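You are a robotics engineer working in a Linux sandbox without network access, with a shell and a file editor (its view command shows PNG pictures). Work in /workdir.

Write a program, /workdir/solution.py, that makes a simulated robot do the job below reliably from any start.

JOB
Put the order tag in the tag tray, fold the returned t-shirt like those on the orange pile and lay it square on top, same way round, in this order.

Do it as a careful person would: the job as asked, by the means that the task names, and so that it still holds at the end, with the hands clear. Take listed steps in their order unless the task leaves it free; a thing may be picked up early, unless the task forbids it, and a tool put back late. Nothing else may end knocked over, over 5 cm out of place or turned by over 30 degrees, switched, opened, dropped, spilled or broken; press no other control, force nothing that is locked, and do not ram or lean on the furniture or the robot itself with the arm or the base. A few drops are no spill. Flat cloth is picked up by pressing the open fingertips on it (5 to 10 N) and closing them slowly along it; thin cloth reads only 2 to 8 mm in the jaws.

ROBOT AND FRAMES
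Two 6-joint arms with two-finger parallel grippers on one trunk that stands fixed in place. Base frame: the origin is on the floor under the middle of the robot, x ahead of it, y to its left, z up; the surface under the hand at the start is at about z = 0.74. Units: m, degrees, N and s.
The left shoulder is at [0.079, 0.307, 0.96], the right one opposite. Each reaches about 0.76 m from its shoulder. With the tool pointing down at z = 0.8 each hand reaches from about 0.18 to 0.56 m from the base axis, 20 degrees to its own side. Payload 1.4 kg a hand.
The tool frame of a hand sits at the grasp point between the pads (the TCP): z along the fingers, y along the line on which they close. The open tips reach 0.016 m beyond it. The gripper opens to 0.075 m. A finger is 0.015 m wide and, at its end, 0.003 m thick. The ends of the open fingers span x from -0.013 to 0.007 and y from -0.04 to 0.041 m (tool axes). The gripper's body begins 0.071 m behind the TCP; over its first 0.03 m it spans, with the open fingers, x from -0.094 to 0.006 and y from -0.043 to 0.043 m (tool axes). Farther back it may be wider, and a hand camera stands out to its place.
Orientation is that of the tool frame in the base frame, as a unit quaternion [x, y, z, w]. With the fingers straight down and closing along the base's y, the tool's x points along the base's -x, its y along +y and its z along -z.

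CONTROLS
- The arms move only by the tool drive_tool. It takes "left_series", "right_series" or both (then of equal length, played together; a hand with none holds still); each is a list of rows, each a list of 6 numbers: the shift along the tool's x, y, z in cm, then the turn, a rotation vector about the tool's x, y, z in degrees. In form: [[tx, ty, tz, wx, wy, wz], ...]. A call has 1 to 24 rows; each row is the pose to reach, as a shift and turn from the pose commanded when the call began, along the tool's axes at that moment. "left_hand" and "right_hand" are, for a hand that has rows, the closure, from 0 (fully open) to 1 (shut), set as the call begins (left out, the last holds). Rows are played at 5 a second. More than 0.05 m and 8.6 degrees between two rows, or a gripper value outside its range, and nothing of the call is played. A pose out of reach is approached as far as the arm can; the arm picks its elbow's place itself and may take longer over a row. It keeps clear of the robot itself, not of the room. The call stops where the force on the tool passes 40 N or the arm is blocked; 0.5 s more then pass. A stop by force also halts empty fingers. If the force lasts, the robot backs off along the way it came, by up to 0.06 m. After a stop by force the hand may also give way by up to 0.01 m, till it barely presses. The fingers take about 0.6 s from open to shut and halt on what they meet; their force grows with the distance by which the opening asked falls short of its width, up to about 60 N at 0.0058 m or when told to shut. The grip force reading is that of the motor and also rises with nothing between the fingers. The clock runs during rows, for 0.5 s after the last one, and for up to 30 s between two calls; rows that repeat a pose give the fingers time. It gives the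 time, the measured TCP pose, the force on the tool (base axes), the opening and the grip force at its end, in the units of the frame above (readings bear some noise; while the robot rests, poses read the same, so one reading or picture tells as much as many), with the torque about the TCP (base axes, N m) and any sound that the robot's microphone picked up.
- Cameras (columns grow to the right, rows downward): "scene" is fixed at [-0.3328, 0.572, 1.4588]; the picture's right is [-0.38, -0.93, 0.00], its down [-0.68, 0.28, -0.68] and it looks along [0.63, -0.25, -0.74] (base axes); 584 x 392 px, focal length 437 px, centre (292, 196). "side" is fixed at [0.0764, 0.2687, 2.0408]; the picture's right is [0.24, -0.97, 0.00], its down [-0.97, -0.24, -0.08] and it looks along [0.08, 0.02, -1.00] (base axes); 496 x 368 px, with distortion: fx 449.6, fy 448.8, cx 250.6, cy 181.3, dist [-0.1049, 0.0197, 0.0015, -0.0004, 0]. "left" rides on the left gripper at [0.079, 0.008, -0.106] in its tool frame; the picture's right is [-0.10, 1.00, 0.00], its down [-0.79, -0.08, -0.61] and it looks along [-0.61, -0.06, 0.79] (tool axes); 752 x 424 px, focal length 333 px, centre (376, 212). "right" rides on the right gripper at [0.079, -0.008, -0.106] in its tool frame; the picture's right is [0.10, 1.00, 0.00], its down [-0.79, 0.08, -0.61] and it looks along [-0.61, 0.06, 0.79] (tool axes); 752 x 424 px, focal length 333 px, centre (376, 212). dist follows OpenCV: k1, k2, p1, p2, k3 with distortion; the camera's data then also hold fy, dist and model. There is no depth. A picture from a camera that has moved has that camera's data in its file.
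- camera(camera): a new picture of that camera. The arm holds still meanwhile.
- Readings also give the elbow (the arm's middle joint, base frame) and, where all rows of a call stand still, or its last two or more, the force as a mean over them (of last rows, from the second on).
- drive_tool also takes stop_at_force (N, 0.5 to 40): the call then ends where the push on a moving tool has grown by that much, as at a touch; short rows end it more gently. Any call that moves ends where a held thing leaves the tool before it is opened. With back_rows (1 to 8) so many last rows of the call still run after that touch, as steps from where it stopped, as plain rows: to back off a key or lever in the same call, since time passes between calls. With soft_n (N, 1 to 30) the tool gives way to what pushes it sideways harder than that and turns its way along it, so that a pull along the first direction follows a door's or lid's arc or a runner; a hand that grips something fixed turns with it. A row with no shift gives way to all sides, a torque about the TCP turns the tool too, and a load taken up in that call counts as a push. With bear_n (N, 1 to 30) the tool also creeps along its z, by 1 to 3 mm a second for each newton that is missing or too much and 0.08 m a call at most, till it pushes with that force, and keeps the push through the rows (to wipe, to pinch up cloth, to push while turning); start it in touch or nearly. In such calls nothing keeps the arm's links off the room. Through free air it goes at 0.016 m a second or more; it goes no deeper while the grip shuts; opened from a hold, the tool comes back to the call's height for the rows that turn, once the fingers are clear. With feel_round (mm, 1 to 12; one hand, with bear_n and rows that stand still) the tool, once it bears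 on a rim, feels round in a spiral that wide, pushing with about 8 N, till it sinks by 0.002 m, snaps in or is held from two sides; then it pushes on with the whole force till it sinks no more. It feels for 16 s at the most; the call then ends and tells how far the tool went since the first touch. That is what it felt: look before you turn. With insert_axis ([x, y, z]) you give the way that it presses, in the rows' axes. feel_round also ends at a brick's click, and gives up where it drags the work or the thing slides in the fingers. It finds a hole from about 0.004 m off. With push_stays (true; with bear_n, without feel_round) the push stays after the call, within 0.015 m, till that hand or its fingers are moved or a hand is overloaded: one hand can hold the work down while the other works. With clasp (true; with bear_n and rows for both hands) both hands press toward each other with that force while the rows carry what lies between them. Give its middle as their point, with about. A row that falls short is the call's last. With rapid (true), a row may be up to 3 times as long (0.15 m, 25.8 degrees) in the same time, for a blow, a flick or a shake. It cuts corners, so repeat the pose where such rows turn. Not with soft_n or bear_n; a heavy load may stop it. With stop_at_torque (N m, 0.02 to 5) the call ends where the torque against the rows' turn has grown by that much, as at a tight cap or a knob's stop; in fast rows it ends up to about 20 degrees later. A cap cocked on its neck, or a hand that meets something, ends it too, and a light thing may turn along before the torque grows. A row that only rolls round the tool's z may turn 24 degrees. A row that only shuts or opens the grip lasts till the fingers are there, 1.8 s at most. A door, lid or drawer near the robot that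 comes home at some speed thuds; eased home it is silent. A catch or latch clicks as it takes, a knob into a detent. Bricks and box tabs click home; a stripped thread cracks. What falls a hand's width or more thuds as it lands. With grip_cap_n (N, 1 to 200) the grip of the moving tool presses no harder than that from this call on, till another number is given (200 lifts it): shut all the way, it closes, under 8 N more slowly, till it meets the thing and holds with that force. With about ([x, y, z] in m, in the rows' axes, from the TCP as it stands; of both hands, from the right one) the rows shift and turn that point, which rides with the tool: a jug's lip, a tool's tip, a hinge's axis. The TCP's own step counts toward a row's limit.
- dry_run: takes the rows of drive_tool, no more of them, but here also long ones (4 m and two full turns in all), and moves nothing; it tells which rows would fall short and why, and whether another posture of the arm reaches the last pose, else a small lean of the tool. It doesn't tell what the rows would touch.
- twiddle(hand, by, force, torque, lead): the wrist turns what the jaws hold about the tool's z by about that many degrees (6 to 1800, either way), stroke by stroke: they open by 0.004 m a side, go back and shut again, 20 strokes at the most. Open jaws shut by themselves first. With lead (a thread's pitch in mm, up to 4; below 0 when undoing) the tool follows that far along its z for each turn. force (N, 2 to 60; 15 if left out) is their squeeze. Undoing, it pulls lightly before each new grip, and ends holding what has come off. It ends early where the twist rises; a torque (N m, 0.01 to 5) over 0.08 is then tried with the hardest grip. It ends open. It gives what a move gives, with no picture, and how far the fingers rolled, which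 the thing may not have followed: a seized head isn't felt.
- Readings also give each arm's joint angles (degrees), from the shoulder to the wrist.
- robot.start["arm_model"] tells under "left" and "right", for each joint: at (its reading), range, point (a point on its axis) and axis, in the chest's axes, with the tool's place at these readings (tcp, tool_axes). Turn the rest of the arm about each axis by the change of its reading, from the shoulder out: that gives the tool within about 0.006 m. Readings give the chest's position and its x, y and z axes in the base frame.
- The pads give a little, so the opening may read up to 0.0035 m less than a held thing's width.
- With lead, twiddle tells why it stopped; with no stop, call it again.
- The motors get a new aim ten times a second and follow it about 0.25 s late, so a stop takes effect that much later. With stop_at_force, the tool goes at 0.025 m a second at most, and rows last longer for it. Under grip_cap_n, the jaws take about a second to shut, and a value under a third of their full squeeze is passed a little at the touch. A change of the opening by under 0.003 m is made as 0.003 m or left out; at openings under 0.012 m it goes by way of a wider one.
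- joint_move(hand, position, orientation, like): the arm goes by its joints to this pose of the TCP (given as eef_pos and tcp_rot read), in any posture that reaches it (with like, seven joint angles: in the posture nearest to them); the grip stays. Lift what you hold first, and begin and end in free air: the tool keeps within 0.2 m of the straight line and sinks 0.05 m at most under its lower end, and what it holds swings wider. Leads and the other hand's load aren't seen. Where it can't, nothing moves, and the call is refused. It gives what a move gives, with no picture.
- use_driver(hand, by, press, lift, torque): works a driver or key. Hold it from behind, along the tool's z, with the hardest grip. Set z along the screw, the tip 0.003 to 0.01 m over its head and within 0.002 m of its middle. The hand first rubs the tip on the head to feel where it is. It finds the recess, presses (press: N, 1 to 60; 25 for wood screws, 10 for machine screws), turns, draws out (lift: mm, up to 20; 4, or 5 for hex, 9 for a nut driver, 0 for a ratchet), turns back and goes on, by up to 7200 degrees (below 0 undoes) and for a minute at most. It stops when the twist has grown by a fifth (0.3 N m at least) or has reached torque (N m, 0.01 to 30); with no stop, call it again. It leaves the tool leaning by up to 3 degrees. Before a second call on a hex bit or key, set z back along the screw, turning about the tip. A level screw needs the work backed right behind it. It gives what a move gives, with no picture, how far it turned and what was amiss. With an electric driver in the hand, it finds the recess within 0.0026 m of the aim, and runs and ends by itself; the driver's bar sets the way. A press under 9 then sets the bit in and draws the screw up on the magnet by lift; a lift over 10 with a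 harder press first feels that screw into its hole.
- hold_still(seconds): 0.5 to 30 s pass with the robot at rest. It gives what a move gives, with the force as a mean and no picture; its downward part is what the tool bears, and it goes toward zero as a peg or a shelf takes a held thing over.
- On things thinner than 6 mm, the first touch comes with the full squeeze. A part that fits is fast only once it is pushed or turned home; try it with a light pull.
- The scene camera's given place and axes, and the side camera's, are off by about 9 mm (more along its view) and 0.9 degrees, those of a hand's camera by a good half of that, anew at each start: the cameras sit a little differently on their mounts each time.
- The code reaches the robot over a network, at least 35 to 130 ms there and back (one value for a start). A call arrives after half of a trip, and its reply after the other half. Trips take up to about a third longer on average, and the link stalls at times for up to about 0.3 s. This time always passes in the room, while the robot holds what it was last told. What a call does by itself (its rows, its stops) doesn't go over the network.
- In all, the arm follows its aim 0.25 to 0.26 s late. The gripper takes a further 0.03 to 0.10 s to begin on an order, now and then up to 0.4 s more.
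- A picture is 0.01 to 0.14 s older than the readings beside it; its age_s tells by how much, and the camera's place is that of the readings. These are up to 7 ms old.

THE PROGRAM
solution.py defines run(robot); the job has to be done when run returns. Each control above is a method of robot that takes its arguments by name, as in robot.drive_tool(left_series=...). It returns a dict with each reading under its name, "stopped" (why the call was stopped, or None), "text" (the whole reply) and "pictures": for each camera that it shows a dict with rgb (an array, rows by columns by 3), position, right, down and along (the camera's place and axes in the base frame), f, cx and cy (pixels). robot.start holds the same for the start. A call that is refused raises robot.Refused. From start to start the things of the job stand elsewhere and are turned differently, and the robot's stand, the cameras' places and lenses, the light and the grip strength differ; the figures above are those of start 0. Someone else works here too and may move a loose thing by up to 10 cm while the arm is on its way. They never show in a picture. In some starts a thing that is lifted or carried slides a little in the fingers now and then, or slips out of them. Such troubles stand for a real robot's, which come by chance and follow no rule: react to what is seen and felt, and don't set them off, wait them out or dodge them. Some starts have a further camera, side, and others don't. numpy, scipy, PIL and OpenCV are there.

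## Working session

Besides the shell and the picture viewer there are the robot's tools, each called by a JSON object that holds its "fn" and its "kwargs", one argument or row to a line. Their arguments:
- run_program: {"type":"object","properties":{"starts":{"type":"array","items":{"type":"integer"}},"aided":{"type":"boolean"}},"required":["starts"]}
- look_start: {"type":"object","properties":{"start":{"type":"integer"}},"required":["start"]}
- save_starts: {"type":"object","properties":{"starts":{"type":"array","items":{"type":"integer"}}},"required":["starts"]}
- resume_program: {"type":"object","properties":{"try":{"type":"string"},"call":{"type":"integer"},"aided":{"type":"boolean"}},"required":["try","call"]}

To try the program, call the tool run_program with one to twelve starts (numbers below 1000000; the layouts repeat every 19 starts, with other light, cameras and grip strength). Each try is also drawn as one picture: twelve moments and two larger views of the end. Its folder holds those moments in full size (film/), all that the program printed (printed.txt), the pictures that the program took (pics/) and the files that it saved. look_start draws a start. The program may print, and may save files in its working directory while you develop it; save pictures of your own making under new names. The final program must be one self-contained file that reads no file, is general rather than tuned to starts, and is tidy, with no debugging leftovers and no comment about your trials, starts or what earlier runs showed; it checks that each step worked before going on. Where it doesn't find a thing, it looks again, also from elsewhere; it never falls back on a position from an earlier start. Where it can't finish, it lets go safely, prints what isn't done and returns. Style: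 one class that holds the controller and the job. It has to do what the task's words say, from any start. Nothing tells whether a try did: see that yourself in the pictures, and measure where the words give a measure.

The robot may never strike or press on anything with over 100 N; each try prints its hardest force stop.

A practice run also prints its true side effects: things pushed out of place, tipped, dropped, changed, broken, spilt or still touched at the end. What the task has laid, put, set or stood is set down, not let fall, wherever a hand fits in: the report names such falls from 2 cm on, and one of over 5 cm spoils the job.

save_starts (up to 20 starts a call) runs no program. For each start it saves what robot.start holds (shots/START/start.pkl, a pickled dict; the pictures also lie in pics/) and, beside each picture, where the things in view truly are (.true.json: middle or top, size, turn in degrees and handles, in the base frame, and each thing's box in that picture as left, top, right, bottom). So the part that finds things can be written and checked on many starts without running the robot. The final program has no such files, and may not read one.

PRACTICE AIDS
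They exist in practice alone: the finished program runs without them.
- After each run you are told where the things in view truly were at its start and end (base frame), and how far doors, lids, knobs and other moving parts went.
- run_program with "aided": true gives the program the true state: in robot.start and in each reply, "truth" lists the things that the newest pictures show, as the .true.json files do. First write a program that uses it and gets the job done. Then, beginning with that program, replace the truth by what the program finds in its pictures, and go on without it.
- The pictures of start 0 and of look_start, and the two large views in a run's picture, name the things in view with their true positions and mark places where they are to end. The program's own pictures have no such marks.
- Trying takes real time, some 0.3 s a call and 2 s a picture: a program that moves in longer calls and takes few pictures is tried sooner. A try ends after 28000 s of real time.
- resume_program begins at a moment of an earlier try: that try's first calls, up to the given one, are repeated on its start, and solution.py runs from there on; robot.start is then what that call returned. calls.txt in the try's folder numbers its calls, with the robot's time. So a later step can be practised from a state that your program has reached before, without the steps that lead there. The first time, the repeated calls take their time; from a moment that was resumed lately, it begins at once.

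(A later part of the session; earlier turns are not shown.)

```bash
cd /workdir && cat src/e_fold.py src/g_job.py src/i_run.py src/z_dev.py
```

```text
    # ------------------------------------------------------------------- folding

    def plan_fold(self, spots, goals, onward, rest, arch):
        """Waypoints that turn the cloth over, in an arch from spots to goals, and end with a stroke onward; or None."""
        shares, lifts = np.array([0, 0.04, 0.2, 0.4, 0.6, 0.8, 1]), arch * np.array([0, 0.22, 0.66, 1, 1, 0.6, 0])
        for angle in (45, 20, 0):
            tips = {}
            for hand, spot in spots.items():
                run, low = goals[hand] - spot, rest + angle / 6000
                tips[hand] = [self.point(spot + share * run, lift * np.linalg.norm(run) + share * low)
                              for share, lift in zip(shares, lifts)]
                tips[hand].append(self.point(goals[hand] + 0.03 * self.direction(onward), low))
            turns = [self.turn(2, onward) @ self.turn(1, share * angle) @ self.turn(2, -onward) for share in (*shares, 1)]
            ways = self.plan_hold(tips, turns, onward + 90)
            if ways:
                return ways
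        return None

    def fold_over(self, ways, shirt, opening):
        """Pinch the cloth, turn it over, and stroke its end flat on letting go; whether it stayed in the fingers."""
        shifts = self.pinch({hand: way[0] for hand, way in ways.items()}, shirt, opening)
        if shifts:
            ways = {hand: [(position + np.r_[shifts[hand], 0], axes) for position, axes in way]
                    for hand, way in ways.items()}
        held = shifts and self.move({hand: way[1:-1] for hand, way in ways.items()}, 0.15)
        self.let_go(ways, held and {hand: way[-1:] for hand, way in ways.items()}, 0.02)
        return bool(held)

    def mirrored(self, shirt, place, side, along, crease):
        """The spot to pinch on a side's edge, at a distance from the hem, and where it goes to fold on a crease."""
        local = self.to_local(place, shirt['outline'])
        near = local[np.abs(local[:, 0] - along) < 0.006]
        edge, inward = self.edge_near(shirt, self.to_base(place, near[(side * near[:, 1]).argmax()]))
        along, across = self.to_local(place, edge) * [1, side]
        inset = 0.011 + np.clip(0.012 - self.room(edge, ()), 0, 0.014)
        return edge + inset * inward, self.to_base(place, (along, side * (2 * crease - across + inset + 0.003)))

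    def flaps(self, shirt, place, side, crease):
        """The hem's end and the sleeve, as far as they stick out on a side: for each, the moves that would fold it in."""
        along, across = (self.to_local(place, shirt['points']) * [1, side]).T
        hem, found = np.percentile(along, 0.5), []
        if across[along < hem + 0.06].max() > crease + 0.022:
            found.append([self.mirrored(shirt, place, side, hem + inset, crease - 0.004) for inset in (0.025, 0.045, 0.07)])
        along, across = along[along > hem + 0.06], across[along > hem + 0.06]
        if across.max() > crease + 0.022:
            widest = along[across > across.max() - 0.03].mean()
            found.append([self.mirrored(shirt, place, side, max(widest - inset, hem + 0.03), crease) for inset in (0, 0.02, 0.04)])
        return found

    def fold_flaps(self, shirt, flaps, onward, together):
        """Fold in a side's flaps, both at once if that is asked for and the hands reach them; False if they reach none."""
        choices = [dict(zip(hands, (flaps[0][hem], flaps[1][sleeve])))
                   for hem, sleeve in ((0, 0), (1, 0), (0, 1), (1, 1), (2, 0), (1, 2)) for hands in (HANDS, HANDS[::-1])
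                   if together and len(flaps) == 2]
        choices = [choice for choice in choices if all(self.radius(hand, move[0]) < 0.66 for hand, move in choice.items())]
        choices += [{hand: move} for flap in flaps for move in flap
                    for hand in sorted(HANDS, key=lambda hand: self.radius(hand, move[0]))]
        for choice in choices:
            ways = self.plan_fold(*({hand: move[part] for hand, move in choice.items()} for part in (0, 1)),
                                  onward, 0.014, 0.42)
            if ways:
                self.fold_over(ways, shirt, 0.028)
                return True
        return False

    def fold_sides(self, shirt, place):
        """Fold in both sides till only a strip is left; its chart."""
        crease = FOLD_AT
        for side in (1, -1):
            for attempt in itertools.count():
                flaps = self.flaps(shirt, place, side, crease)
                if not flaps:
                    break
                if attempt == 5 or not self.fold_flaps(shirt, flaps, place[2] - 90 * side, attempt < 2):
                    raise RuntimeError('a side of the t-shirt is not folded in')
                shirt = self.watch(shirt['middle'])
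            folded = np.percentile(side * self.to_local(place, shirt['points'])[:, 1], 98)
            crease = FOLD_AT + np.clip(FOLD_AT - folded, -0.012, 0.012)
        return shirt

    def corner_spots(self, shirt, place, inset, margin):
        """For each hand, a spot near its corner at the folded t-shirt's near end, to which a place's x axis points."""
        local, spots = self.to_local(place, shirt['points']), {}
        for hand, side in zip(HANDS, (-1, 1)):
            tail = local[local[:, 0] > np.percentile(local[:, 0], 99) - 0.06]
            across = side * (np.percentile(side * tail[:, 1], 97) - margin)
            along = local[np.abs(local[:, 1] - across) < 0.005, 0].max() - inset
            spots[hand] = self.to_base(place, (along, across))
        return spots

    def fold_half(self, shirt, place):
        """Bring the shoulders over to the hem with both hands; whether that was done."""
        for inset in (0.012, 0.025, 0.038):
            spots = self.corner_spots(shirt, place, inset, 0.016)
            goals = {hand: self.to_base(place, self.to_local(place, spot) * [1, 1.03] - [HALF_FOLD_RUN, 0])
                     for hand, spot in spots.items()}
            ways = self.plan_fold(spots, goals, place[2] + 180, 0.025, 0.3)
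            if ways:
                return self.fold_over(ways, shirt, 0.035)
        return False

    def fit_box(self, shirt, place, size):
        """The rectangle (x, y, turn, length, width) that agrees best with the folded t-shirt's outline."""
        outline = self.thinned(shirt['outline'], 250)
        terms = [(np.arange(5), lambda box: 1000 * self.outside(box, outline), 0.05)]
        return self.adjust([*shirt['middle'], place[2], *size[:2]], np.array([0.02, 0.02, 8, 0.03, 0.03]), terms,
                           np.geomspace(40, 6, 10))

    def is_neat(self, shirt, packet):
        """Whether the folded t-shirt is a rectangle of the pile's size."""
        return (np.abs(packet[3:5] - PACKET[:2]).max() < 0.035
                and np.percentile(self.outside(packet, shirt['outline']), 98) < 0.02)

    def fold(self, shirt, place):
        """Fold the spread t-shirt; its chart, and its rectangle with the collar towards x."""
        shirt = self.fold_sides(shirt, place)
        for _ in range(3):
            place = self.fit(shirt, STRIP, place)
            if np.percentile(np.abs(self.beyond(STRIP, self.to_local(place, shirt['outline']))), 80) > 0.025:
                break
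            self.fold_half(shirt, place)
            shirt = self.watch(self.to_base(place, (0.08, 0)), 0.012)
            packet = self.fit_box(shirt, (0, 0, self.wrap(place[2] + 180)), PACKET)
            if self.is_neat(shirt, packet):
                return shirt, packet
        raise RuntimeError('the t-shirt is not folded neatly')

    # --------------------------------------------------------------- making room

    def plan_tray_slide(self, goal):
        """A hand and its poses astride one wall of the tray, where that is and at a goal; or None."""
        options = []
        for hand, side, along, tilt in itertools.product(HANDS, range(0, 360, 90), (90, -90), range(-24, 33, 8)):
            wall = self.direction(side) * (np.array(SIZES['tray'][:2]) / 2 - 0.002)
            poses = [(self.point(self.to_base(place, wall), 0.034), self.attitude(place[2] + side + along, tilt))
                     for place in (self.places['tray'], goal)]
            if all(self.reaches(hand, position + rise * UP, axes) for position, axes in poses for rise in (0, 0.04)):
                options.append((abs(tilt) + 2000 * max(0, 0.035 - self.clearance(poses[0][0], ['tag']))
                                + 0.1 * abs(self.joints_for(hand, *poses[0])[5]), hand, poses))
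        return min(options, key=lambda option: option[0])[1:] if options else None

    def slide_tray(self, goal):
        """Take the tray by a wall and slide it to a place; whether it is now there."""
        for _ in range(6):
            self.locate(self.look_for('tray'), 'tag')
            tray = self.places['tray']
            turn = self.wrap(goal[2] - tray[2], 90)
            if np.linalg.norm(goal[:2] - tray[:2]) < 0.018 and abs(turn) < 10:
                return True
            plan = self.plan_tray_slide(np.r_[goal[:2], tray[2] + turn])
            if plan is None:
                break
            hand, (first, last) = plan
            self.travel(hand, (first[0] + 0.04 * UP, first[1]), 0.1, 0.04)
            if self.locate([self.shoot(hand)], 'tray') and np.linalg.norm(self.places['tray'][:2] - tray[:2]) > 0.015:
                continue
            self.holding[hand] = True
            if self.move({hand: [self.correct(hand, first)]}, 0.08):
                self.set_jaws([hand], 0.0, grip_cap_n=25)
                self.move({hand: [self.correct(hand, last)]}, 0.08)
                self.places['tray'] = tray + np.r_[(self.actual(hand)[0] - first[0])[:2], turn]
            self.let_go([hand], opening=0.03)
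        return False

    def parking_place(self, thing, end):
        """The place within a hand's reach where a thing is most out of the way of a lay with this end."""
        place, home, size = self.places[thing], self.homes.get(thing, self.places[thing]), self.sizes[thing][0] / 2
        spots = np.vstack([place[:2], self.grid((-0.1, -0.9), (0.8, 0.9), 0.02).reshape(-1, 2)])
        lay = (*self.to_base(end, (-0.17, 0)), end[2], 0.53, 0.5)
        radius = np.minimum.reduce([self.radius(hand, spots) for hand in (HANDS if thing == 'pile' else [self.nearer_hand(place)])])
        fits = np.minimum.reduce([self.room(spots, ()) - size - 0.012, 0.55 - radius, radius - 0.25,
                                  self.clearance(spots, {'tray', 'pile'} - {thing}) - size - 0.1,
                                  self.outside(MOUNTING_PLATE, spots) - size - 0.05]) > 0
        score = np.minimum(self.outside(lay, spots) - size, 0.1) - 0.15 * np.linalg.norm(spots - home[:2], axis=1)
        score[1:] -= 0.02 + ~fits[1:]
        return np.r_[spots[score.argmax()], place[2]]

    def make_room(self):
        """Move the tray, and the pile if need be, away from where both hands work best."""
        self.look_for('tray')
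        self.look_for('pile')
        (beside, end), (without, free_end) = self.plan_final_lay(['pile']), self.plan_final_lay([])
        crowded = without > beside + 0.02
        goal = self.parking_place('tray', free_end if crowded else end)
        if (goal != self.places['tray']).any():
            self.homes.setdefault('tray', self.places['tray'])
            self.slide_tray(goal)
        if crowded:
            self.track_pile()
            self.homes.setdefault('pile', self.places['pile'])
            heap = self.watch(self.hanging_place())
            self.slide_pile(self.parking_place('pile', free_end), [(*heap['middle'], 0.0, *2 * heap['points'].std(axis=0))])

    # ------------------------------------------------------------------- the job

    def fold_and_pile(self):
        """Spread and fold the t-shirt, slide the pile before it and draw it up on that."""
        self.make_room()
        shirt, packet = self.fold(*self.spread(self.watch(self.hanging_place())))
        self.track_pile()
        self.homes.setdefault('pile', self.places['pile'])
        before = self.place_in(packet, (-packet[3] / 2 - PILE_FOOT[0] / 2 - 0.035, 0, 0))
        if not self.slide_pile(before, [packet]):
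            raise RuntimeError('the pile does not come within reach of both hands')
        self.track_pile(HANDS)
        if not self.carry_to_pile(shirt, packet):
            raise RuntimeError('the t-shirt is not on the pile')
        self.inspect_pile()

    def put_pile_back(self):
        if 'pile' in self.homes:
            self.track_pile()
            if not self.slide_pile(self.homes['pile']):
                raise RuntimeError('the pile is not back in its place')

    def put_tray_back(self):
        if 'tray' in self.homes and not self.slide_tray(self.homes['tray']):
            raise RuntimeError('the tray is not back in its place')

    def persist(self, step, tries):
        """Do a step; where it fails, let go, draw back and begin it anew. Whether it was done."""
        trouble = None
        for attempt in range(tries + 1):
            try:
                if trouble:
                    self.command = {hand: self.read_pose(hand) for hand in HANDS}
                    self.set_down()
                    self.rest()
                if attempt < tries:
                    step()
                    return True
            except (RuntimeError, self.robot.Refused) as error:
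                trouble = error
        print(f'Not done: {step.__name__.replace("_", " ")} ({trouble}).')
        return False

    def work(self):
        """Do the job's steps in their order, put back what was moved aside, and draw the hands clear."""
        steps = [self.survey, self.put_tag_in_tray, self.fold_and_pile]
        while steps and self.persist(steps[0], MOST_TRIES):
            steps.pop(0)
        for step in steps[1:]:
            print(f'Not begun: {step.__name__.replace("_", " ")}.')
        for step in (self.put_pile_back, self.put_tray_back, self.rest):
            self.persist(step, 2)


def run(robot):
    ShirtFolder(robot).work()


import pickle, time, traceback
class Budget(Exception): pass
BUDGET=10; CALLS=950
class Dev(ShirtFolder):
    def __init__(s, robot):
        super().__init__(robot); s.n=0; s.f=open('trace.txt','w'); s.lf=open('log.pkl','wb'); s.truth={}; s.keep(robot.start); s.t0=time.time()
        s.dump('start',None,{k:v for k,v in robot.start.items() if k!='pictures'},list(robot.start['pictures']))
    def keep(s,r):
        for t in r.get('truth') or []:
            if t['name'].startswith('folded') and t['centre'][2]<0.785: continue
            s.truth[t['name']]=t
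    def dump(s,*a): pickle.dump((s.n,)+a,s.lf); s.lf.flush()
    def say(s,*a): print(f"[{s.n}] t={s.reading['time_s']:.0f}/{time.time()-s.t0:.0f}",*[np.round(x,3) if isinstance(x,(np.ndarray,float)) else x for x in a],file=s.f,flush=True)
    def call(s,control,**k):
        if s.n>CALLS: raise Budget()
        r=super().call(control,**k); s.n+=1; s.keep(r); s.lastreply=r
        d={a:b for a,b in r.items() if a not in('pictures','text')}
        if control=='camera':
            p=dict(r['pictures'][k['camera']]); p['rgb']=cv2.imencode('.jpg',p['rgb'][:,:,::-1],[1,96,cv2.IMWRITE_JPEG_SAMPLING_FACTOR,cv2.IMWRITE_JPEG_SAMPLING_FACTOR_444])[1]; d['pictures']={k['camera']:p}
        s.dump(control,k,d,dict(s.command))
        if r.get('stopped'): s.say('STOP',r['stopped'])
        return r
    def keep_track(s,hand,*a):
        c=s.command[hand]; ok=super().keep_track(hand,*a)
        if not ok: s.say('SHORT',hand,'cmd',c[0],'read',s.read_pose(hand)[0],s.angle_between(c[1],s.read_pose(hand)[1]),s.reading[hand+'_wrist_force'])
        return ok
    def data(s,tag,d): s.dump('data',tag,d,None)
    def watch(s,*a,**k):
        sh=super().watch(*a,**k); s.record(sh); return sh
    def record(s,sh,**k):
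        t=s.truth.get('returned t-shirt',{}); s.data('shirt',dict(outline=sh['outline'],print=sh['print'],truth=t,views=[v['n'] for v in sh['views']],**k)); s.say('shirt area',sh['area'],'open',t.get('lies_open'))
    def shoot(s,c):
        v=super().shoot(c); v['n']=s.n; return v
    def realign(s,h,*a):
        r=super().realign(h,*a); s.ra[h]=r; return r
    ra={}
    def pinch(s,poses,*a,**k):
        ok=super().pinch(poses,*a,**k); s.data('pinch',{h:p[0]+0.015*p[1][:,2] for h,p in poses.items()})
        for h,p in poses.items(): s.say('pinch',h,p[0][:2],'shift',np.round(s.ra[h]*1000),'miss',np.round((s.actual(h)[0]-p[0]-np.r_[s.ra[h],0])*1000),'tilt',round(np.degrees(np.arccos(-p[1][2,2]))),'w',s.grip_width(h))
        return ok
    def set_jaws(s,hands,opening,**k):
        r=super().set_jaws(hands,opening,**k)
        if 'bear_n' in k and not all(map(s.has_cloth,hands)): s.say('EMPTY',[h for h in hands if not s.has_cloth(h)])
        return r
    def judge(s):
        if 'returned t-shirt' not in s.truth: return
        t=s.truth['returned t-shirt']; p=s.truth['folded orange t-shirt']; p=(*p['centre'][:2],p['yaw']+90); L=lambda x:np.round(1000*s.to_local(p,x)).astype(int).tolist()
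        s.say('JUDGE corners',L(t['corners']),'neck',L(t['neck']),'own',L(t['own_corners']),'z',[round(1000*(c[2]-.802)) for c in t['own_corners']+[t['neck']]],'top',round(t['top_z']-.802,3))
    def piles(s):
        T=sorted([t for t in s.lastreply.get('truth') or [] if t['name'].startswith('folded')],key=lambda t:-t['centre'][2]); T=[(*t['centre'][:2],t['yaw']+90) for t in T]
        return T and (np.round(T[0],3), [np.round(np.r_[1000*s.to_local(T[0],t[:2]),t[2]-T[0][2]]).tolist() for t in T[1:]])
    def track_pile(s,*a,**k):
        g=s.places['pile']; V=super().track_pile(*a,**k); s.say('pile guess',g,'seen',s.places['pile'],*s.piles()); return V
    def bear_down(s,h,*a):
        r=super().bear_down(h,*a); s.fs.append(round(s.reading[h+'_wrist_force'][2])); return r
    def drag_pile(s,h,way,*a):
        s.fs=[]; super().drag_pile(h,way,*a); s.say('drag',h,way[0][0],way[-1][0],'tilt',[round(np.degrees(np.arccos(-p[1][2,2]))) for p in way],s.fs)
    def lay_out(s,*a):
        s.say('lay',*a); s.lays+=1; return super().lay_out(*a)
    lays=0
    def plan_grasp(s,*a):
        if s.lays>=BUDGET: raise Budget()
        g=super().plan_grasp(*a); s.say('grasp',g and g[0]); return g
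    def lift_and_stretch(s,*a):
        w=super().lift_and_stretch(*a); s.say('width',w); return w
    def fetch(s,*a): s.say('fetch'); s.lays+=1; return super().fetch(*a)
    def set_down(s): s.say('SETDOWN',s.holding); return super().set_down()
    def spread(s,*a):
        r=super().spread(*a); s.state('flat'); s.say('FLAT',r[1]); return r
    def fold_sides(s,*a):
        r=super().fold_sides(*a); s.state('strip'); s.say('STRIP'); return r
    def is_neat(s,sh,pk):
        r=super().is_neat(sh,pk); sun=s.read_print(sh['views'],s.place_in(pk,PILE_SUN),0.02); s.state('packet')
        s.say('PACKET',r,pk,'out',np.percentile(s.outside(pk,sh['outline']),98),'sun',None if sun is None else np.r_[s.to_local(pk,sun),sun[2]-pk[2]]); return r
    def slide_tray(s,g):
        s.say('tray from',s.places['tray'],'to',g); r=super().slide_tray(g); t=s.truth.get('tag tray',{}); s.say('TRAY',r,s.places['tray'],t.get('centre'),t.get('yaw')); s.state('tray'); return r
    def slide_pile(s,g,*a):
        s.say('pile to',g); r=super().slide_pile(g,*a); s.say('SLID',r,s.places['pile']-g); s.state('slid')
        if not a: s.data('snap',[v['n'] for v in s.view_pile(None)]); s.judge()
        return r
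    def inspect_pile(s):
        r=super().inspect_pile(); s.say('INSPECT',r,s.sun); s.state('laid'); s.judge(); s.say(*s.piles()); return r
    def persist(s,step,tries):
        def logged():
            s.say('STEP',step.__name__)
            try: step()
            except Exception as e: s.say('FAILED',traceback.format_exc()[-700:] if not isinstance(e,RuntimeError) else repr(e)); raise
            s.state(step.__name__)
        logged.__name__=step.__name__
        return super().persist(logged,tries)
    def state(s,tag): s.dump('state',tag,{k:v for k,v in s.__dict__.items() if k in('errors','places','table','truth','holding','homes','sun','sizes','fixtures')},None)
def run(robot):
    s=Dev(robot)
    try: main(s)
    except Exception: s.say(traceback.format_exc())
    s.state('end'); s.say('end')
def restore(s,errors,places,table):
    s.errors={k:np.array(v) for k,v in errors.items()}; s.places={k:np.array(v) for k,v in places.items()}; s.table=np.array(table)
    s.fixed_cameras=[k for k in errors if k not in HANDS]; s.fixtures=[*ROBOT_PARTS,s.wall()]; s.state('restored')
```

```bash
cd /workdir && cat src/f_pile.py
```

```text
    # ---------------------------------------------------------- sliding the pile

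    def view_pile(self, hands, spread=1):
        pile = self.places['pile']
        return [self.peek(hand, self.lookout(hand, pile, swing * spread, 0.14, 0.32, -2 * swing))
                for hand in hands or [self.nearer_hand(pile)] for swing in (-10, 10)]

    def track_pile(self, hands=None):
        """Find the pile again near where it is thought to be."""
        guess = self.places['pile']
        for attempt in range(1, 4):
            views = self.view_pile(hands, attempt)
            terms = [(np.arange(3), lambda place, view=view, eye=self.eye(view), blob=blob:
                      self.shape_misfit(view, eye, 'pile', place, blob), 1.0)
                     for view, blob in self.sightings(views, 'pile', guess, 0.16)]
            if len(terms) >= 2:
                fits = [self.adjust(guess + [0, 0, turn], np.array([0.05, 0.05, 60]), terms, np.geomspace(40, 4, 9))
                        for turn in (0, -20, 20)]
                self.places['pile'] = max(fits, key=lambda place: sum(
                    (1 / (1 + (misfit(place) / 2) ** 2)).sum() for _, misfit, _ in terms))
                sun = self.read_print(views, self.place_in(self.places['pile'], self.sun), self.sizes['pile'][2])
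                if sun is not None:
                    turn = sun[2] - self.sun[2]
                    self.places['pile'] = np.r_[self.to_base((*sun[:2], turn), -self.sun[:2]), turn]
                return views
        raise RuntimeError('the pile is not to be seen')

    @staticmethod
    def spots_of(places, local):
        """Points given in the frames of many places, in the base frame."""
        turn, local = np.exp(1j * np.radians(places[..., 2])), np.asarray(local)
        spots = places[..., 0] + 1j * places[..., 1] + turn * (local[..., 0] + 1j * local[..., 1])
        return np.stack([spots.real, spots.imag], axis=-1)

    def cramping(self, places, boxes):
        """By how much the pile, at these places, comes too near to boxes, to the table's edge or to the end of reach."""
        spots = self.spots_of(places[..., None, :], PILE_RIM)
        room = np.minimum.reduce([self.outside(box, spots) for box in boxes]).min(axis=-1)
        radius = np.minimum(*(self.radius(hand, places) for hand in HANDS))
        return np.maximum([0.025 - room, 0.07 + self.outside(self.table, places), 0.3 * (radius - 0.61)], 0).sum(axis=0)

    def way_round(self, goal, boxes):
        """The place by way of which the pile slides to a goal, clear of boxes and within reach."""
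        start = self.places['pile']
        spots = np.vstack([goal[:2], self.grid((0.1, -0.7), (0.75, 0.5), 0.02).reshape(-1, 2)])
        vias = np.c_[spots, np.full(len(spots), start[2] + self.wrap(goal[2] - start[2]))]
        cramped = self.cramping(np.vstack([np.linspace(start, vias, 12), np.linspace(vias, vias[0], 12)]), boxes)
        first, second = (np.linalg.norm(spots - end[:2], axis=1) for end in (start, goal))
        radius = np.minimum(*(self.radius(hand, spots) for hand in HANDS))
        cost = (first + second + 10 * cramped.max(axis=0) + 10 * np.maximum(np.abs(radius - 0.42) - 0.17, 0)
                + 10 * np.maximum(0.12 - self.outside(MOUNTING_PLATE, spots), 0) + (first < 0.06))
        cost[1:] += 0.12
        cost[0] -= first[0] < 0.06
        return vias[cost.argmin()]

    def plan_slide(self, goal):
        """A hand and its poses, with the open fingertips on one spot of the pile all the way to a goal; or None."""
        start = self.places['pile']
        places = np.linspace(start, goal, 5)
        hand = min(HANDS, key=lambda hand: self.radius(hand, places).max())
        outward, turns = self.azimuth(hand, places[self.radius(hand, places).argmax()]), places[:, 2] - places[2, 2]
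        lead = 0.04 * self.direction(self.bearing(goal - start))
        for most_tilt, inset in ((0, 0.0), (4, 0.03), (12, 0.05), (22, 0.06)):
            spots = places[:, :2] - inset * self.direction(outward + turns).T
            # Pressed near the table's edge, the pile tips over it.
            for swing in (0, -15, 15, -30, 30) if self.room(spots, ()).min() > 0.105 else ():
                poses = [self.level_stance(hand, self.point(spot, SIZES['pile'][2] + 0.006), [outward + swing + turn],
                                           most_tilt) for spot, turn in zip(spots, turns)]
                if all(poses) and self.within_joints(hand, poses[-1][0] + np.r_[lead, -0.02], poses[-1][1]):
                    return hand, [(self.point(spot, SIZES['pile'][2]) - FINGER_TIP * axes[:, 2], axes)
                                  for spot, (_, axes) in zip(spots, poses)]
        return None

    def plan_drag(self, goal, boxes, shortest):
        """The hand and poses that drag the pile as far towards a goal as it safely goes; or None."""
        start = self.places['pile']
        leg = self.way_round(goal, boxes) - start
        return next(filter(None, (self.plan_slide(start + share * leg * [1, 1, turned])
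                                  for share, turned in itertools.product((1, 0.85, 0.7, 0.55, 0.4, 0.25), (1, 0.4))
                                  if share * np.linalg.norm(leg[:2]) > shortest)), None)

    def bear_down(self, hand, shift, axes):
        """Shift a pressing hand's aim, deeper or less deep as its force asks for; whether it followed."""
        deeper = np.clip((SLIDE_PRESS - self.reading[hand + '_wrist_force'][2]) / 1500, -0.005, 0.006)
        return self.move({hand: [(self.aimed(hand)[0] + np.r_[shift, -deeper], axes)]}, 0.06, lag=0.08)

    def drag_pile(self, hand, way):
        """Press on the pile so firmly that it slides as one, and lead it along a way."""
        position, axes = way[0]
        self.travel(hand, self.shifted(hand, (position + 0.035 * UP, axes), (0, 0)), 0.16, FULL_OPENING)
        self.holding[hand] = True
        self.move({hand: [self.correct(hand, (position + 0.004 * UP, axes))]}, 0.06)
        for _ in range(12):
            if self.reading[hand + '_wrist_force'][2] > SLIDE_PRESS - 2:
                break
            self.bear_down(hand, (0, 0), axes)
        run = (way[-1][0] - position)[:2]
        # The loaded arm gives, so the fingertips stay a little behind their reading.
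        goal = self.actual(hand)[0][:2] + run * (1 + 0.012 / np.linalg.norm(run))
        for _ in range(50):
            left = goal - self.actual(hand)[0][:2]
            distance = np.linalg.norm(left)
            step = min(distance, 0.02)
            share = np.clip(1 - (distance - step) / np.linalg.norm(run), 0, 0.999) * (len(way) - 1)
            axes = self.between(way[int(share)], way[int(share) + 1], share % 1)[1]
            if (distance < 0.005 or not self.bear_down(hand, left * step / distance, axes)
                    or self.reading[hand + '_wrist_force'][2] < 0.45 * SLIDE_PRESS):
                break
        # The sideways pull is let off first, or the top shirt would slip as the press eases.
        position, axes = self.actual(hand)[0], self.aimed(hand)[1]
        self.move({hand: [(np.r_[position[:2], self.aimed(hand)[0][2]], axes)]}, 0.06, lag=0.08)
        self.holding[hand] = False
        self.move({hand: [self.shifted(hand, (position + rise * UP, axes), (0, 0)) for rise in (0.005, 0.08)]}, 0.1)
        self.places['pile'] = self.places['pile'] + np.r_[run - (goal - position[:2]), self.wrap(
            self.bearing(axes[:, 1]) - self.bearing(way[0][1][:, 1]))]

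    def push_attitudes(self):
        """Tool axes, best first, in which only the shut fingertips lead along x, each with the TCP's offset."""
        options, normals = [], np.r_[self.direction(np.array([-10, 10])), np.zeros((1, 2))]
        for lean, towards, roll in itertools.product(range(6, 55, 6), range(-80, 81, 20), range(0, 360, 15)):
            axes = self.turn(2, towards) @ self.turn(1, -lean) @ self.turn(2, roll) @ TOOL_DOWN
            end, body = FINGER_END @ axes.T, FINGER_BODY @ axes.T
            lead, floor = end[end[:, 0].argmax()], end[:, 2].min()
            gap = ((lead - body) @ normals).min()
            if gap > 0.002 and lead[2] - floor < 0.01 and body[:, 2].min() - floor > 0.004:
                options.append((min(gap, 0.02) - 0.5 * (lead[2] - floor) - 1e-4 * lean, axes,
                                np.array([-lead[0], -lead[1], 0.005 - floor])))
        return [option[1:] for option in sorted(options, key=lambda option: -option[0])]

    def push_poses(self, spots, normal, check):
        """Poses, all in one attitude, with the fingertips leading along a normal at the spots; or None."""
        turn = self.turn(2, normal)
        for axes, offset in self.push_attitudes:
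            poses = [(self.point(spot, 0) + turn @ offset, turn @ axes) for spot in spots]
            if check(*poses):
                return poses
        return None

    def push_reach(self):
        """How far from its shoulder a hand can push, for normals every ten degrees off the arm's direction."""
        reach = np.zeros(37)
        for index in range(19):
            for radius in np.arange(0.7, 0.2, -0.015):
                if self.push_poses([BASE['left'][:2] + (radius, 0)], 10 * index,
                                   lambda pose: self.within_joints('left', *pose)):
                    reach[index] = reach[36 - index] = radius
                    break
        return reach

    def push_moves(self):
        """Pushes in the pile's frame, as rows: contact, normal, the fingertips' stroke, and the pile's shift and turn."""
        rows = []
        for normal, offset, slant, length in itertools.product(
                (0, 90, 180, 270), (-0.07, -0.045, -0.02, 0.0, 0.02, 0.045, 0.07), (-15, 0, 15), (0.02, 0.045, 0.08)):
            depth, span = PILE_FOOT / 2 if normal % 180 == 0 else PILE_FOOT[::-1] / 2
            start = np.array([-depth, offset * span / 0.1])
            stroke, place, contact = length * self.direction(slant), np.zeros(3), start.copy()
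            for _ in range(8):
                # Quasi-static pushing: the force keeps within the friction cone, and the tip slides if it has to.
                step, lever = self.to_local((0, 0, place[2]), stroke / 8), np.array([-contact[1], contact[0]])
                mobility = np.eye(2) + np.outer(lever, lever) / PILE_GYRATION ** 2
                force = np.linalg.solve(mobility, step)
                force = np.array([1.0, np.clip(force[1] / force[0], -PUSH_FRICTION, PUSH_FRICTION)])
                force *= step[0] / (mobility @ force)[0]
                contact[1] += step[1] - (mobility @ force)[1]
                place = np.r_[self.to_base(place, force), place[2] + np.degrees(lever @ force / PILE_GYRATION ** 2)]
            if abs(place[2]) < 24 and abs(contact[1]) < span - 0.012:
                frame = (0, 0, normal)
                rows.append([*self.to_base(frame, start), normal + place[2] / 2, *self.to_base(frame, stroke),
                             *self.to_base(frame, place[:2]), place[2]])
        return np.array(rows)

    def push_margin(self, hand, places, moves):
        """How far within a hand's reach pushes are, at these places of the pile."""
        margins = []
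        for share in (-0.2, 1.0):
            spots = self.spots_of(places, moves[..., :2] + share * moves[..., 3:5])
            away = spots - BASE[hand][:2]
            off = (places[..., 2] + moves[..., 2] - np.degrees(np.arctan2(away[..., 1], away[..., 0]))) % 360
            margins += [np.interp(off, np.arange(0, 361, 10), self.push_reach) - 0.01 - self.radius(hand, spots),
                        self.radius(hand, spots) - 0.22, self.outside(MOUNTING_PLATE, spots) - 0.09]
        return np.minimum.reduce(margins)

    def miss(self, places, goal):
        """How far the pile is from a goal at these places, its turn included."""
        return np.linalg.norm(places[..., :2] - goal[:2], axis=-1) + 0.0012 * np.abs(self.wrap(places[..., 2] - goal[2]))

    def plan_pushes(self, goal, boxes):
        """First pushes, best first, of short series that bring the pile nearest to a goal, clear of boxes."""
        moves = self.push_moves
        backs = moves[:, :2] - self.direction(moves[:, 2]).T * np.array([0.02, 0.06])[:, None, None]
        places, firsts, costs, ranked = self.places['pile'][None], np.array([-1]), np.zeros(1), []
        allowed = self.cramping(np.vstack([places, goal]), boxes).max() + 0.003
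        for _ in range(12):
            margin = np.maximum(*(self.push_margin(hand, places[:, None], moves) for hand in HANDS))
            for box, back in itertools.product(boxes, backs):
                margin[self.outside(box, self.spots_of(places[:, None], back)) < 0.025] = -1
            old, move = np.nonzero(margin > 0)
            firsts = np.where(firsts[old] < 0, move, firsts[old])
            costs = costs[old] + PUSH_COST + 0.3 * np.maximum(0.03 - margin[old, move], 0)
            places = np.c_[self.spots_of(places[old], moves[move, 5:7]), places[old, 2] + moves[move, 7]]
            totals = costs + self.miss(places, goal)
            order = np.argsort(totals)
            cells = np.round(places[order] / [0.012, 0.012, 6]) @ [1, 1e3, 1e6]
            order = order[np.sort(np.unique(cells, return_index=True)[1])][:1500]
            order = order[self.cramping(places[order], boxes) <= allowed][:300]
            places, firsts, costs = places[order], firsts[order], costs[order]
            ranked += zip(totals[order], firsts)
            if not len(order) or costs.min() > min(ranked)[0]:
                break
        now = self.miss(self.places['pile'], goal)
        return [moves[first] for first in dict.fromkeys(first for total, first in sorted(ranked) if total < now)]

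    def push_pile(self, move):
        """Make a push with the shut fingertips against the lowest shirt; False if no hand can."""
        place = self.places['pile']
        contact, normal = self.to_base(place, move[:2]), place[2] + move[2]
        stroke, back = self.to_base((0, 0, place[2]), move[3:5]), -0.03 * self.direction(normal)
        side = round(move[2] / 90) % 4
        slack = self.push_slack.get(side, 0.008)
        touch = contact + slack * self.direction(normal)
        for hand in sorted(HANDS, key=lambda hand: -self.push_margin(hand, place, move)):
            poses = self.push_poses([contact + back, touch, touch + stroke], normal, lambda first, second, last: (
                self.reaches(hand, *first) and self.reaches(hand, *second) and self.reaches(hand, *last, ['tray'])))
            above = poses and self.lean(hand, poses[0][0] + 0.09 * UP, poses[0][1])
            if above:
                self.travel(hand, above, 0.15, 0.0)
                if (self.move({hand: [(poses[0][0] + 0.015 * UP, poses[0][1])]}, 0.12)
                        and self.move({hand: [self.correct(hand, poses[0])]}, 0.08)):
                    self.move({hand: [self.correct(hand, pose) for pose in poses[1:]]}, 0.07)
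                    self.places['pile'] = self.place_in(place, move[5:])
                position, axes = self.aimed(hand)
                self.move({hand: [self.lean(hand, position + np.r_[back, rise], axes) for rise in (0.01, 0.1)]}, 0.15)
                expected = self.places['pile']
                self.track_pile()
                lost = (expected - self.places['pile'])[:2] @ self.direction(normal)
                self.push_slack[side] = np.clip(slack + 0.6 * lost, 0.0, 0.03)
                return True
        return False

    def slide_pile(self, goal, boxes=()):
        """Bring the pile to a place, round boxes, looking after each move; whether it is there."""
        boxes = [*boxes, self.box_of('tray'), (*MOUNTING_PLATE[:3], *np.subtract(MOUNTING_PLATE[3:5], 0.04))]
        # With the t-shirt on top it can only be pushed; without, it is dragged for the long part of the way.
        bare = self.sizes['pile'] == SIZES['pile']
        for _ in range(MOST_PUSHES):
            miss = self.miss(self.places['pile'], goal)
            if miss < 0.02:
                break
            drag = bare and miss > 0.25 and self.plan_drag(goal, boxes, 0.15)
            if not drag and any(map(self.push_pile, self.plan_pushes(goal, boxes)[:20])):
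                continue
            drag = drag or bare and self.plan_drag(goal, boxes, 0.04)
            if not drag:
                break
            self.drag_pile(*drag)
            self.track_pile()
        return self.miss(self.places['pile'], goal) < 0.04

    # -------------------------------------------------------------------- piling

    def plan_carry(self, shirt, packet):
        """Waypoints that take the folded t-shirt by the corners of its fold and draw it up on the pile; or None."""
        pile, top = self.places['pile'], SIZES['pile'][2]
        spots = self.corner_spots(shirt, (*packet[:2], packet[2] + 180), 0.005, 0.016)
        width = np.linalg.norm(spots['left'] - spots['right']) + 0.004
        way = [(0, 0), (0, 0.03), (0.08, 0.1), (0.25, 0.15), (0.55, 0.15), (0.78, 0.115), (0.92, top + 0.03), (1, top + 0.018)]
        tips = {hand: [self.point(spots[hand] + share * (self.to_base(pile, (-0.094, side * width)) - spots[hand]), height)
                       for share, height in way] for hand, side in zip(HANDS, (0.5, -0.5))}
        turns = [self.turn(2, min(1, 1.5 * share) * self.wrap(pile[2] - packet[2])) for share, _ in way]
        return self.plan_hold(tips, turns, packet[2] + 90)

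    def carry_to_pile(self, shirt, packet):
        """Lay the folded t-shirt on the pile; whether it was let go there."""
        ways = self.plan_carry(shirt, packet)
        shifts = ways and self.pinch({hand: way[0] for hand, way in ways.items()}, shirt, 0.05)
        held = shifts and self.move({hand: [self.shifted(hand, pose, (shifts[hand] - shifts[self.other(hand)]) / 2)
                                            for pose in way[1:]] for hand, way in ways.items()}, 0.1)
        if ways:
            self.let_go(HANDS, opening=0.035)
        return bool(held)

    def inspect_pile(self):
        """Note the t-shirt's print on the pile, to track the pile by; whether the t-shirt lies square."""
        pile, height = self.places['pile'], SIZES['pile'][2] + PACKET[2]
        self.sizes['pile'] = (*SIZES['pile'][:2], height)
        sun = self.read_print(self.view_pile(HANDS), self.place_in(pile, PILE_SUN), height)
        if sun is None:
            return False
        self.sun = np.r_[self.to_local(pile, sun), self.wrap(sun[2] - pile[2])]
        return np.linalg.norm((self.sun - PILE_SUN)[:2]) < 0.03 and abs(self.sun[2]) < 12
```

```bash
cd /workdir && cat dev/tmp/t34.py 2>/dev/null || cat tmp/t34.py; echo ------; cat tmp/t41.py 2>/dev/null || cat dev/tmp/t41.py; echo ------; cat tmp/t5.py 2>/dev/null || cat dev/tmp/t5.py; echo -----; cat dev/sub.py dev/rep.py; ls tmp dev | head -120
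```

```text
import sys; sys.path.insert(0,'/workdir/tmp')
from t25 import *
def heap(n):
    return np.array(LY[n]['tr']['returned t-shirt']['centre'][:2])+0.105*b.direction(np.arange(0,360,10)).T
    L=Log(f'/workdir/runs/012_start{n}',0); L.b.places={k:v for k,v in L.b.places.items()}; return L.b.chart(L.views(0,L.states[0][0]))['outline']
T=[]
for n in map(int,sys.argv[2:]):
    t=time.time(); setup(n); b.sizes=dict(M.SIZES); im,px,box=draw(n); home=b.places['pile'].copy(); log=[]; col=[(0,0,255)]
    def plan(g):
        r=M.ShirtFolder.plan_slide(b,g)
        if r: b.last=g.copy()
        return r
    def drag(h,way):
        log.append('D%s%d/%d'%(h[0],100*np.linalg.norm((b.last-b.places['pile'])[:2]),max(map(tl,way)))); cv2.line(im,px(b.places['pile'][:2]),px(b.last[:2]),col[0],2); b.places['pile']=b.last; box((*b.last,.229,.189),col[0])
    def push(move):
        place=b.places['pile']; contact,normal=b.to_base(place,move[:2]),place[2]+move[2]
        stroke,back=b.to_base((0,0,place[2]),move[3:5]),-0.03*b.direction(normal)
        for hand in sorted(M.HANDS,key=lambda h:-b.push_margin(h,place,move)):
            poses=b.push_poses([contact+back,contact,contact+1.1*stroke],normal,lambda p,q,r:b.reaches(hand,*p) and b.reaches(hand,*q) and b.reaches(hand,*r,['tray']))
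            if poses and b.lean(hand,poses[0][0]+0.09*M.UP,poses[0][1]):
                b.places['pile']=b.place_in(place,move[5:]); log.append(hand[0]+str(round(100*np.linalg.norm(stroke)))); cv2.circle(im,px(b.places['pile'][:2]),2,col[0],-1); return True
        log.append('x'); return False
    b.plan_slide=plan; b.drag_pile=drag; b.track_pile=lambda *a:None; b.push_pile=push
    r=b.plan_final_lay([]); q=b.plan_final_lay(['pile']); cr=r[0]>q[0]+.02
    b.places['tray']=b.parking_place('tray',r[1] if cr else q[1]); box(b.box_of('tray'),(255,0,0))
    if cr:
        H=heap(n); cv2.polylines(im,[px(H)],True,(0,120,255),1); col[0]=(255,0,255)
        log.append('park %s |'%b.slide_pile(b.parking_place('pile',r[1]),[(*(H.max(0)+H.min(0))/2,0.,*np.ptp(H,axis=0)*.5)])); col[0]=(0,0,255)
    end=b.plan_final_lay()[1]; p=np.r_[b.to_base(end,(0.012,0)),end[2]+180]
    pk=np.r_[b.to_base(p,(0.087,0)),end[2],.215,.186]; box(pk,(0,180,0)); ps=synth(b.to_base(pk,np.array([(1,1),(1,-1),(-1,-1),(-1,1)])*[.1075,.093]))
    g=b.place_in(pk,(-.257,0,0)); ok=b.slide_pile(g,[pk]); box((*b.places['pile'],.229,.189),(0,0,120)); log.append('front %s %.3f'%(ok,b.miss(b.places['pile'],g))); w=b.plan_carry(ps,pk); log.append('carry %s |'%(w and [tl(x[-1]) for x in w.values()]))
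    b.sizes['pile']=(.212,.182,.08); col[0]=(0,150,0); ok=b.slide_pile(home); log.append('home %s %.3f'%(ok,b.miss(b.places['pile'],home)))
    print(n,' '.join(log),round(time.time()-t),flush=True); T.append(im)
save(T,3,1,sys.argv[1])
------
"""pushes: predicted against seen"""
import sys; sys.path.insert(0,'/workdir/dev')
from rep import *
import re
b=Log('/workdir/runs/036_start48',-1).b; MV=b.push_moves; out=[]
for d in sorted(glob.glob('/workdir/runs/036_start4[89]')+glob.glob('/workdir/runs/036_start53')+glob.glob('/workdir/runs/036_start45')):
    last=None
    for l in open(d+'/trace.txt'):
        m=re.match(r'\[(\d+)\] \S+ pile guess \[(.*?)\] seen \[(.*?)\] \[(.*?)\]',l)
        if ' drag ' in l or 'INSPECT' in l or 'SHORT' in l: last=None
        if not m: continue
        n=int(m[1]); g,s,t=[np.array(x.split(),float) for x in m.groups()[1:]]
        if last is not None and not (d.endswith('45') and n>150):
            pd=np.r_[b.to_local(last[0],g),g[2]-last[0][2]]; e=np.abs((MV[:,5:]-pd)*[1,1,.002]).sum(1)
            if e.min()<0.003:
                mv=MV[e.argmin()]; act=np.r_[b.to_local(last[1],t),b.wrap(t[2]-last[1][2])]; side=round(mv[2]/90)%4*90; F=lambda v:b.to_local((0,0,side),v)
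                c=b.to_base(last[0],mv[:2]); off=b.wrap(last[0][2]+side-b.azimuth('right',c))
                out.append([side,*F(mv[:2]),*F(mv[3:5]),*F(mv[5:7]),mv[7],*F(act[:2]),act[2],off,b.radius('right',c)])
                print(d[-2:],n,'side',side,'off',round(off),'r',round(out[-1][-1],2),'at',round(1000*F(mv[:2])[1]),'stroke',np.round(1000*F(mv[3:5])),'pred',np.round(np.r_[1000*F(mv[5:7]),mv[7]]),'act',np.round(np.r_[1000*F(act[:2]),act[2]]))
        last=s,t
np.save('/workdir/tmp/pushes.npy',out); print(b.push_reach[:19],len(MV))
------
import sys,time; sys.path.insert(0,'/workdir/dev')
from rep import *
LY=pickle.load(open('/workdir/tmp/layouts.pkl','rb'))
PILE={0:(0.654,0.029,21),1:(0.177,-0.623,-12),2:(0.542,-0.374,22),3:(0.542,-0.622,-25),4:(0.552,-0.478,-18),5:(0.497,-0.552,-16),6:(0.092,-0.699,-58),7:(0.661,0.065,77),8:(0.457,-0.297,-30),9:(0.526,-0.443,24),10:(0.549,-0.314,27),11:(0.512,-0.617,-28),12:(0.559,-0.476,-29),13:(0.595,-0.529,0),14:(0.431,-0.463,24),15:(0.409,-0.625,-25),16:(0.461,-0.491,21),17:(0.509,-0.346,-21),18:(0.58,-0.548,26)}
b=Log('/workdir/runs/022_start14',-1).b
def setup(n):
    l=LY[n]; lo,hi=np.array(l['lo']),np.array(l['hi']); yaw=l['yaw']
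    hi[0]=lo[0]+0.69; lo[1]=hi[1]-1.305
    b.table=np.r_[b.to_base((0,0,yaw),(lo+hi)/2),yaw,hi-lo]; t=l['tr']['tag tray']
    b.places={'tray':np.r_[t['centre'][:2],t['yaw']],'pile':np.array(PILE[n],float)}
    b.fixtures=[*M.ROBOT_PARTS,b.wall()]
    return l
-----
def sub(f,a,b,n=1):
    f='/workdir/src/'+f; s=open(f).read(); assert a in s,(f,a); open(f,'w').write(s.replace(a,b) if n==0 else s.replace(a,b,n))
"""offline access to a logged try"""
import sys; sys.path.insert(0,'/workdir/dev')
from fake import *
import glob
np.set_printoptions(precision=3,suppress=True,linewidth=200)
M=module()
def entries(d):
    out=[]
    with open(d+'/log.pkl','rb') as f:
        while True:
            try: out.append(pickle.load(f))
            except EOFError: return out
class One:
    def __init__(s,start): s.start=start
    def camera(s,camera): return s.next
class Log:
    def __init__(s,d,state=None):
        s.E=entries(d); st=dict(s.E[0][3]); st['pictures']=dict.fromkeys(s.E[0][4]); s.rob=One(st); s.b=M.ShirtFolder(s.rob)
        s.states=[(e[0],e[2],e[3]) for e in s.E if e[1]=='state']; s.shots=[e[0] for e in s.E if e[1]=='camera']; s.by={e[0]:e for e in s.E if e[1] not in('state','start','data')}
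        s.data=[(e[0],e[2],e[3]) for e in s.E if e[1]=='data']
        s.truth={}
        for e in s.by.values():
            for t in e[3].get('truth') or []:
                if not(t['name'].startswith('folded') and t['centre'][2]<0.785): s.truth.setdefault(t['name'],t)
        if state is not None: s.use(state)
    def use(s,i):
        for k,v in s.states[i][2].items():
            if k!='truth': setattr(s.b,k,v)
    def view(s,n):
        s.b.reading=([s.rob.start]+[x[3] for k,x in s.by.items() if k<n and 'left_eef_pos' in x[3]])[-1]
        e=s.by[n]; c=e[2]['camera']; r=dict(e[3]); p=dict(r['pictures'][c]); p['rgb']=cv2.imdecode(p['rgb'],1)[:,:,::-1].copy(); r['pictures']={c:p}; s.rob.next=r
        v=s.b.shoot(c); v['n']=n; v['truth']=r.get('truth'); return v
    def views(s,a=0,b=1e9): return [s.view(n) for n in s.shots if a<=n<=b]
PAL=np.array([[60,60,60],[130,130,60],[255,60,0],[0,110,255],[0,255,255],[200,230,255]],'u1')
def tile(T,cols):
    h=max(t.shape[0] for t in T); w=max(t.shape[1] for t in T); T=[np.pad(t,((0,h-t.shape[0]),(0,w-t.shape[1]),(0,0))) for t in T]
    while len(T)%cols: T.append(0*T[0])
    return np.vstack([np.hstack(T[i:i+cols]) for i in range(0,len(T),cols)])
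def save(T,cols,scale=1,name='m'):
    im=tile(T,cols); cv2.imwrite(f'/workdir/tmp/{name}.png',cv2.resize(im,None,fx=scale,fy=scale,interpolation=cv2.INTER_AREA))
dev:
base.py
cal0.py
cal1.py
calls.py
creases.py
e1.py
e2.py
e3.py
e4.py
ends.py
fake.py
folds.py
kin.py
last.sh
lay.py
mont.py
pics.py
rep.py
seq.py
snap.py
st.py
sub.py
tools.py
top.py
tr.sh

tmp:
S.pkl
cal_003_start10_left.pkl
cal_003_start10_right.pkl
cal_003_start16_left.pkl
cal_003_start16_right.pkl
cal_003_start4_left.pkl
cal_003_start4_right.pkl
charts.pkl
e1.py
e10.py
e11.py
e12.py
e2.py
e3.py
e4.py
e5.py
e6.py
e7.py
e8.py
e9.py
layouts.pkl
log.pkl
m.png
m1.png
o.png
o1.txt
o2.txt
o_10_11_12.txt
o_13_15_18.txt
o_1_6.txt
o_2_3_4.txt
o_5_8_9.txt
ortho.py
p1.py
pushes.npy
r1.py
r2.py
r3.py
sheet.py
sheet0.png
sheet1.png
sheet2.png
sheet2.py
sheet3.png
sheet4.png
t.png
t1.py
t10.py
t11.py
t12.py
t13.py
t14.py
t15.py
t16.py
t17.py
t18.py
t19.py
t2.py
t20.py
t21.py
t22.py
t23.py
t24.py
t25.py
t26.py
t27.py
t28.py
t3.py
t30.py
t31.py
t32.py
t33.py
t34.py
t35.py
t36.py
t4.py
t40.py
t41.py
t42.py
t5.py
t6.py
t7.py
t8.py
t9.py
trace.txt
```

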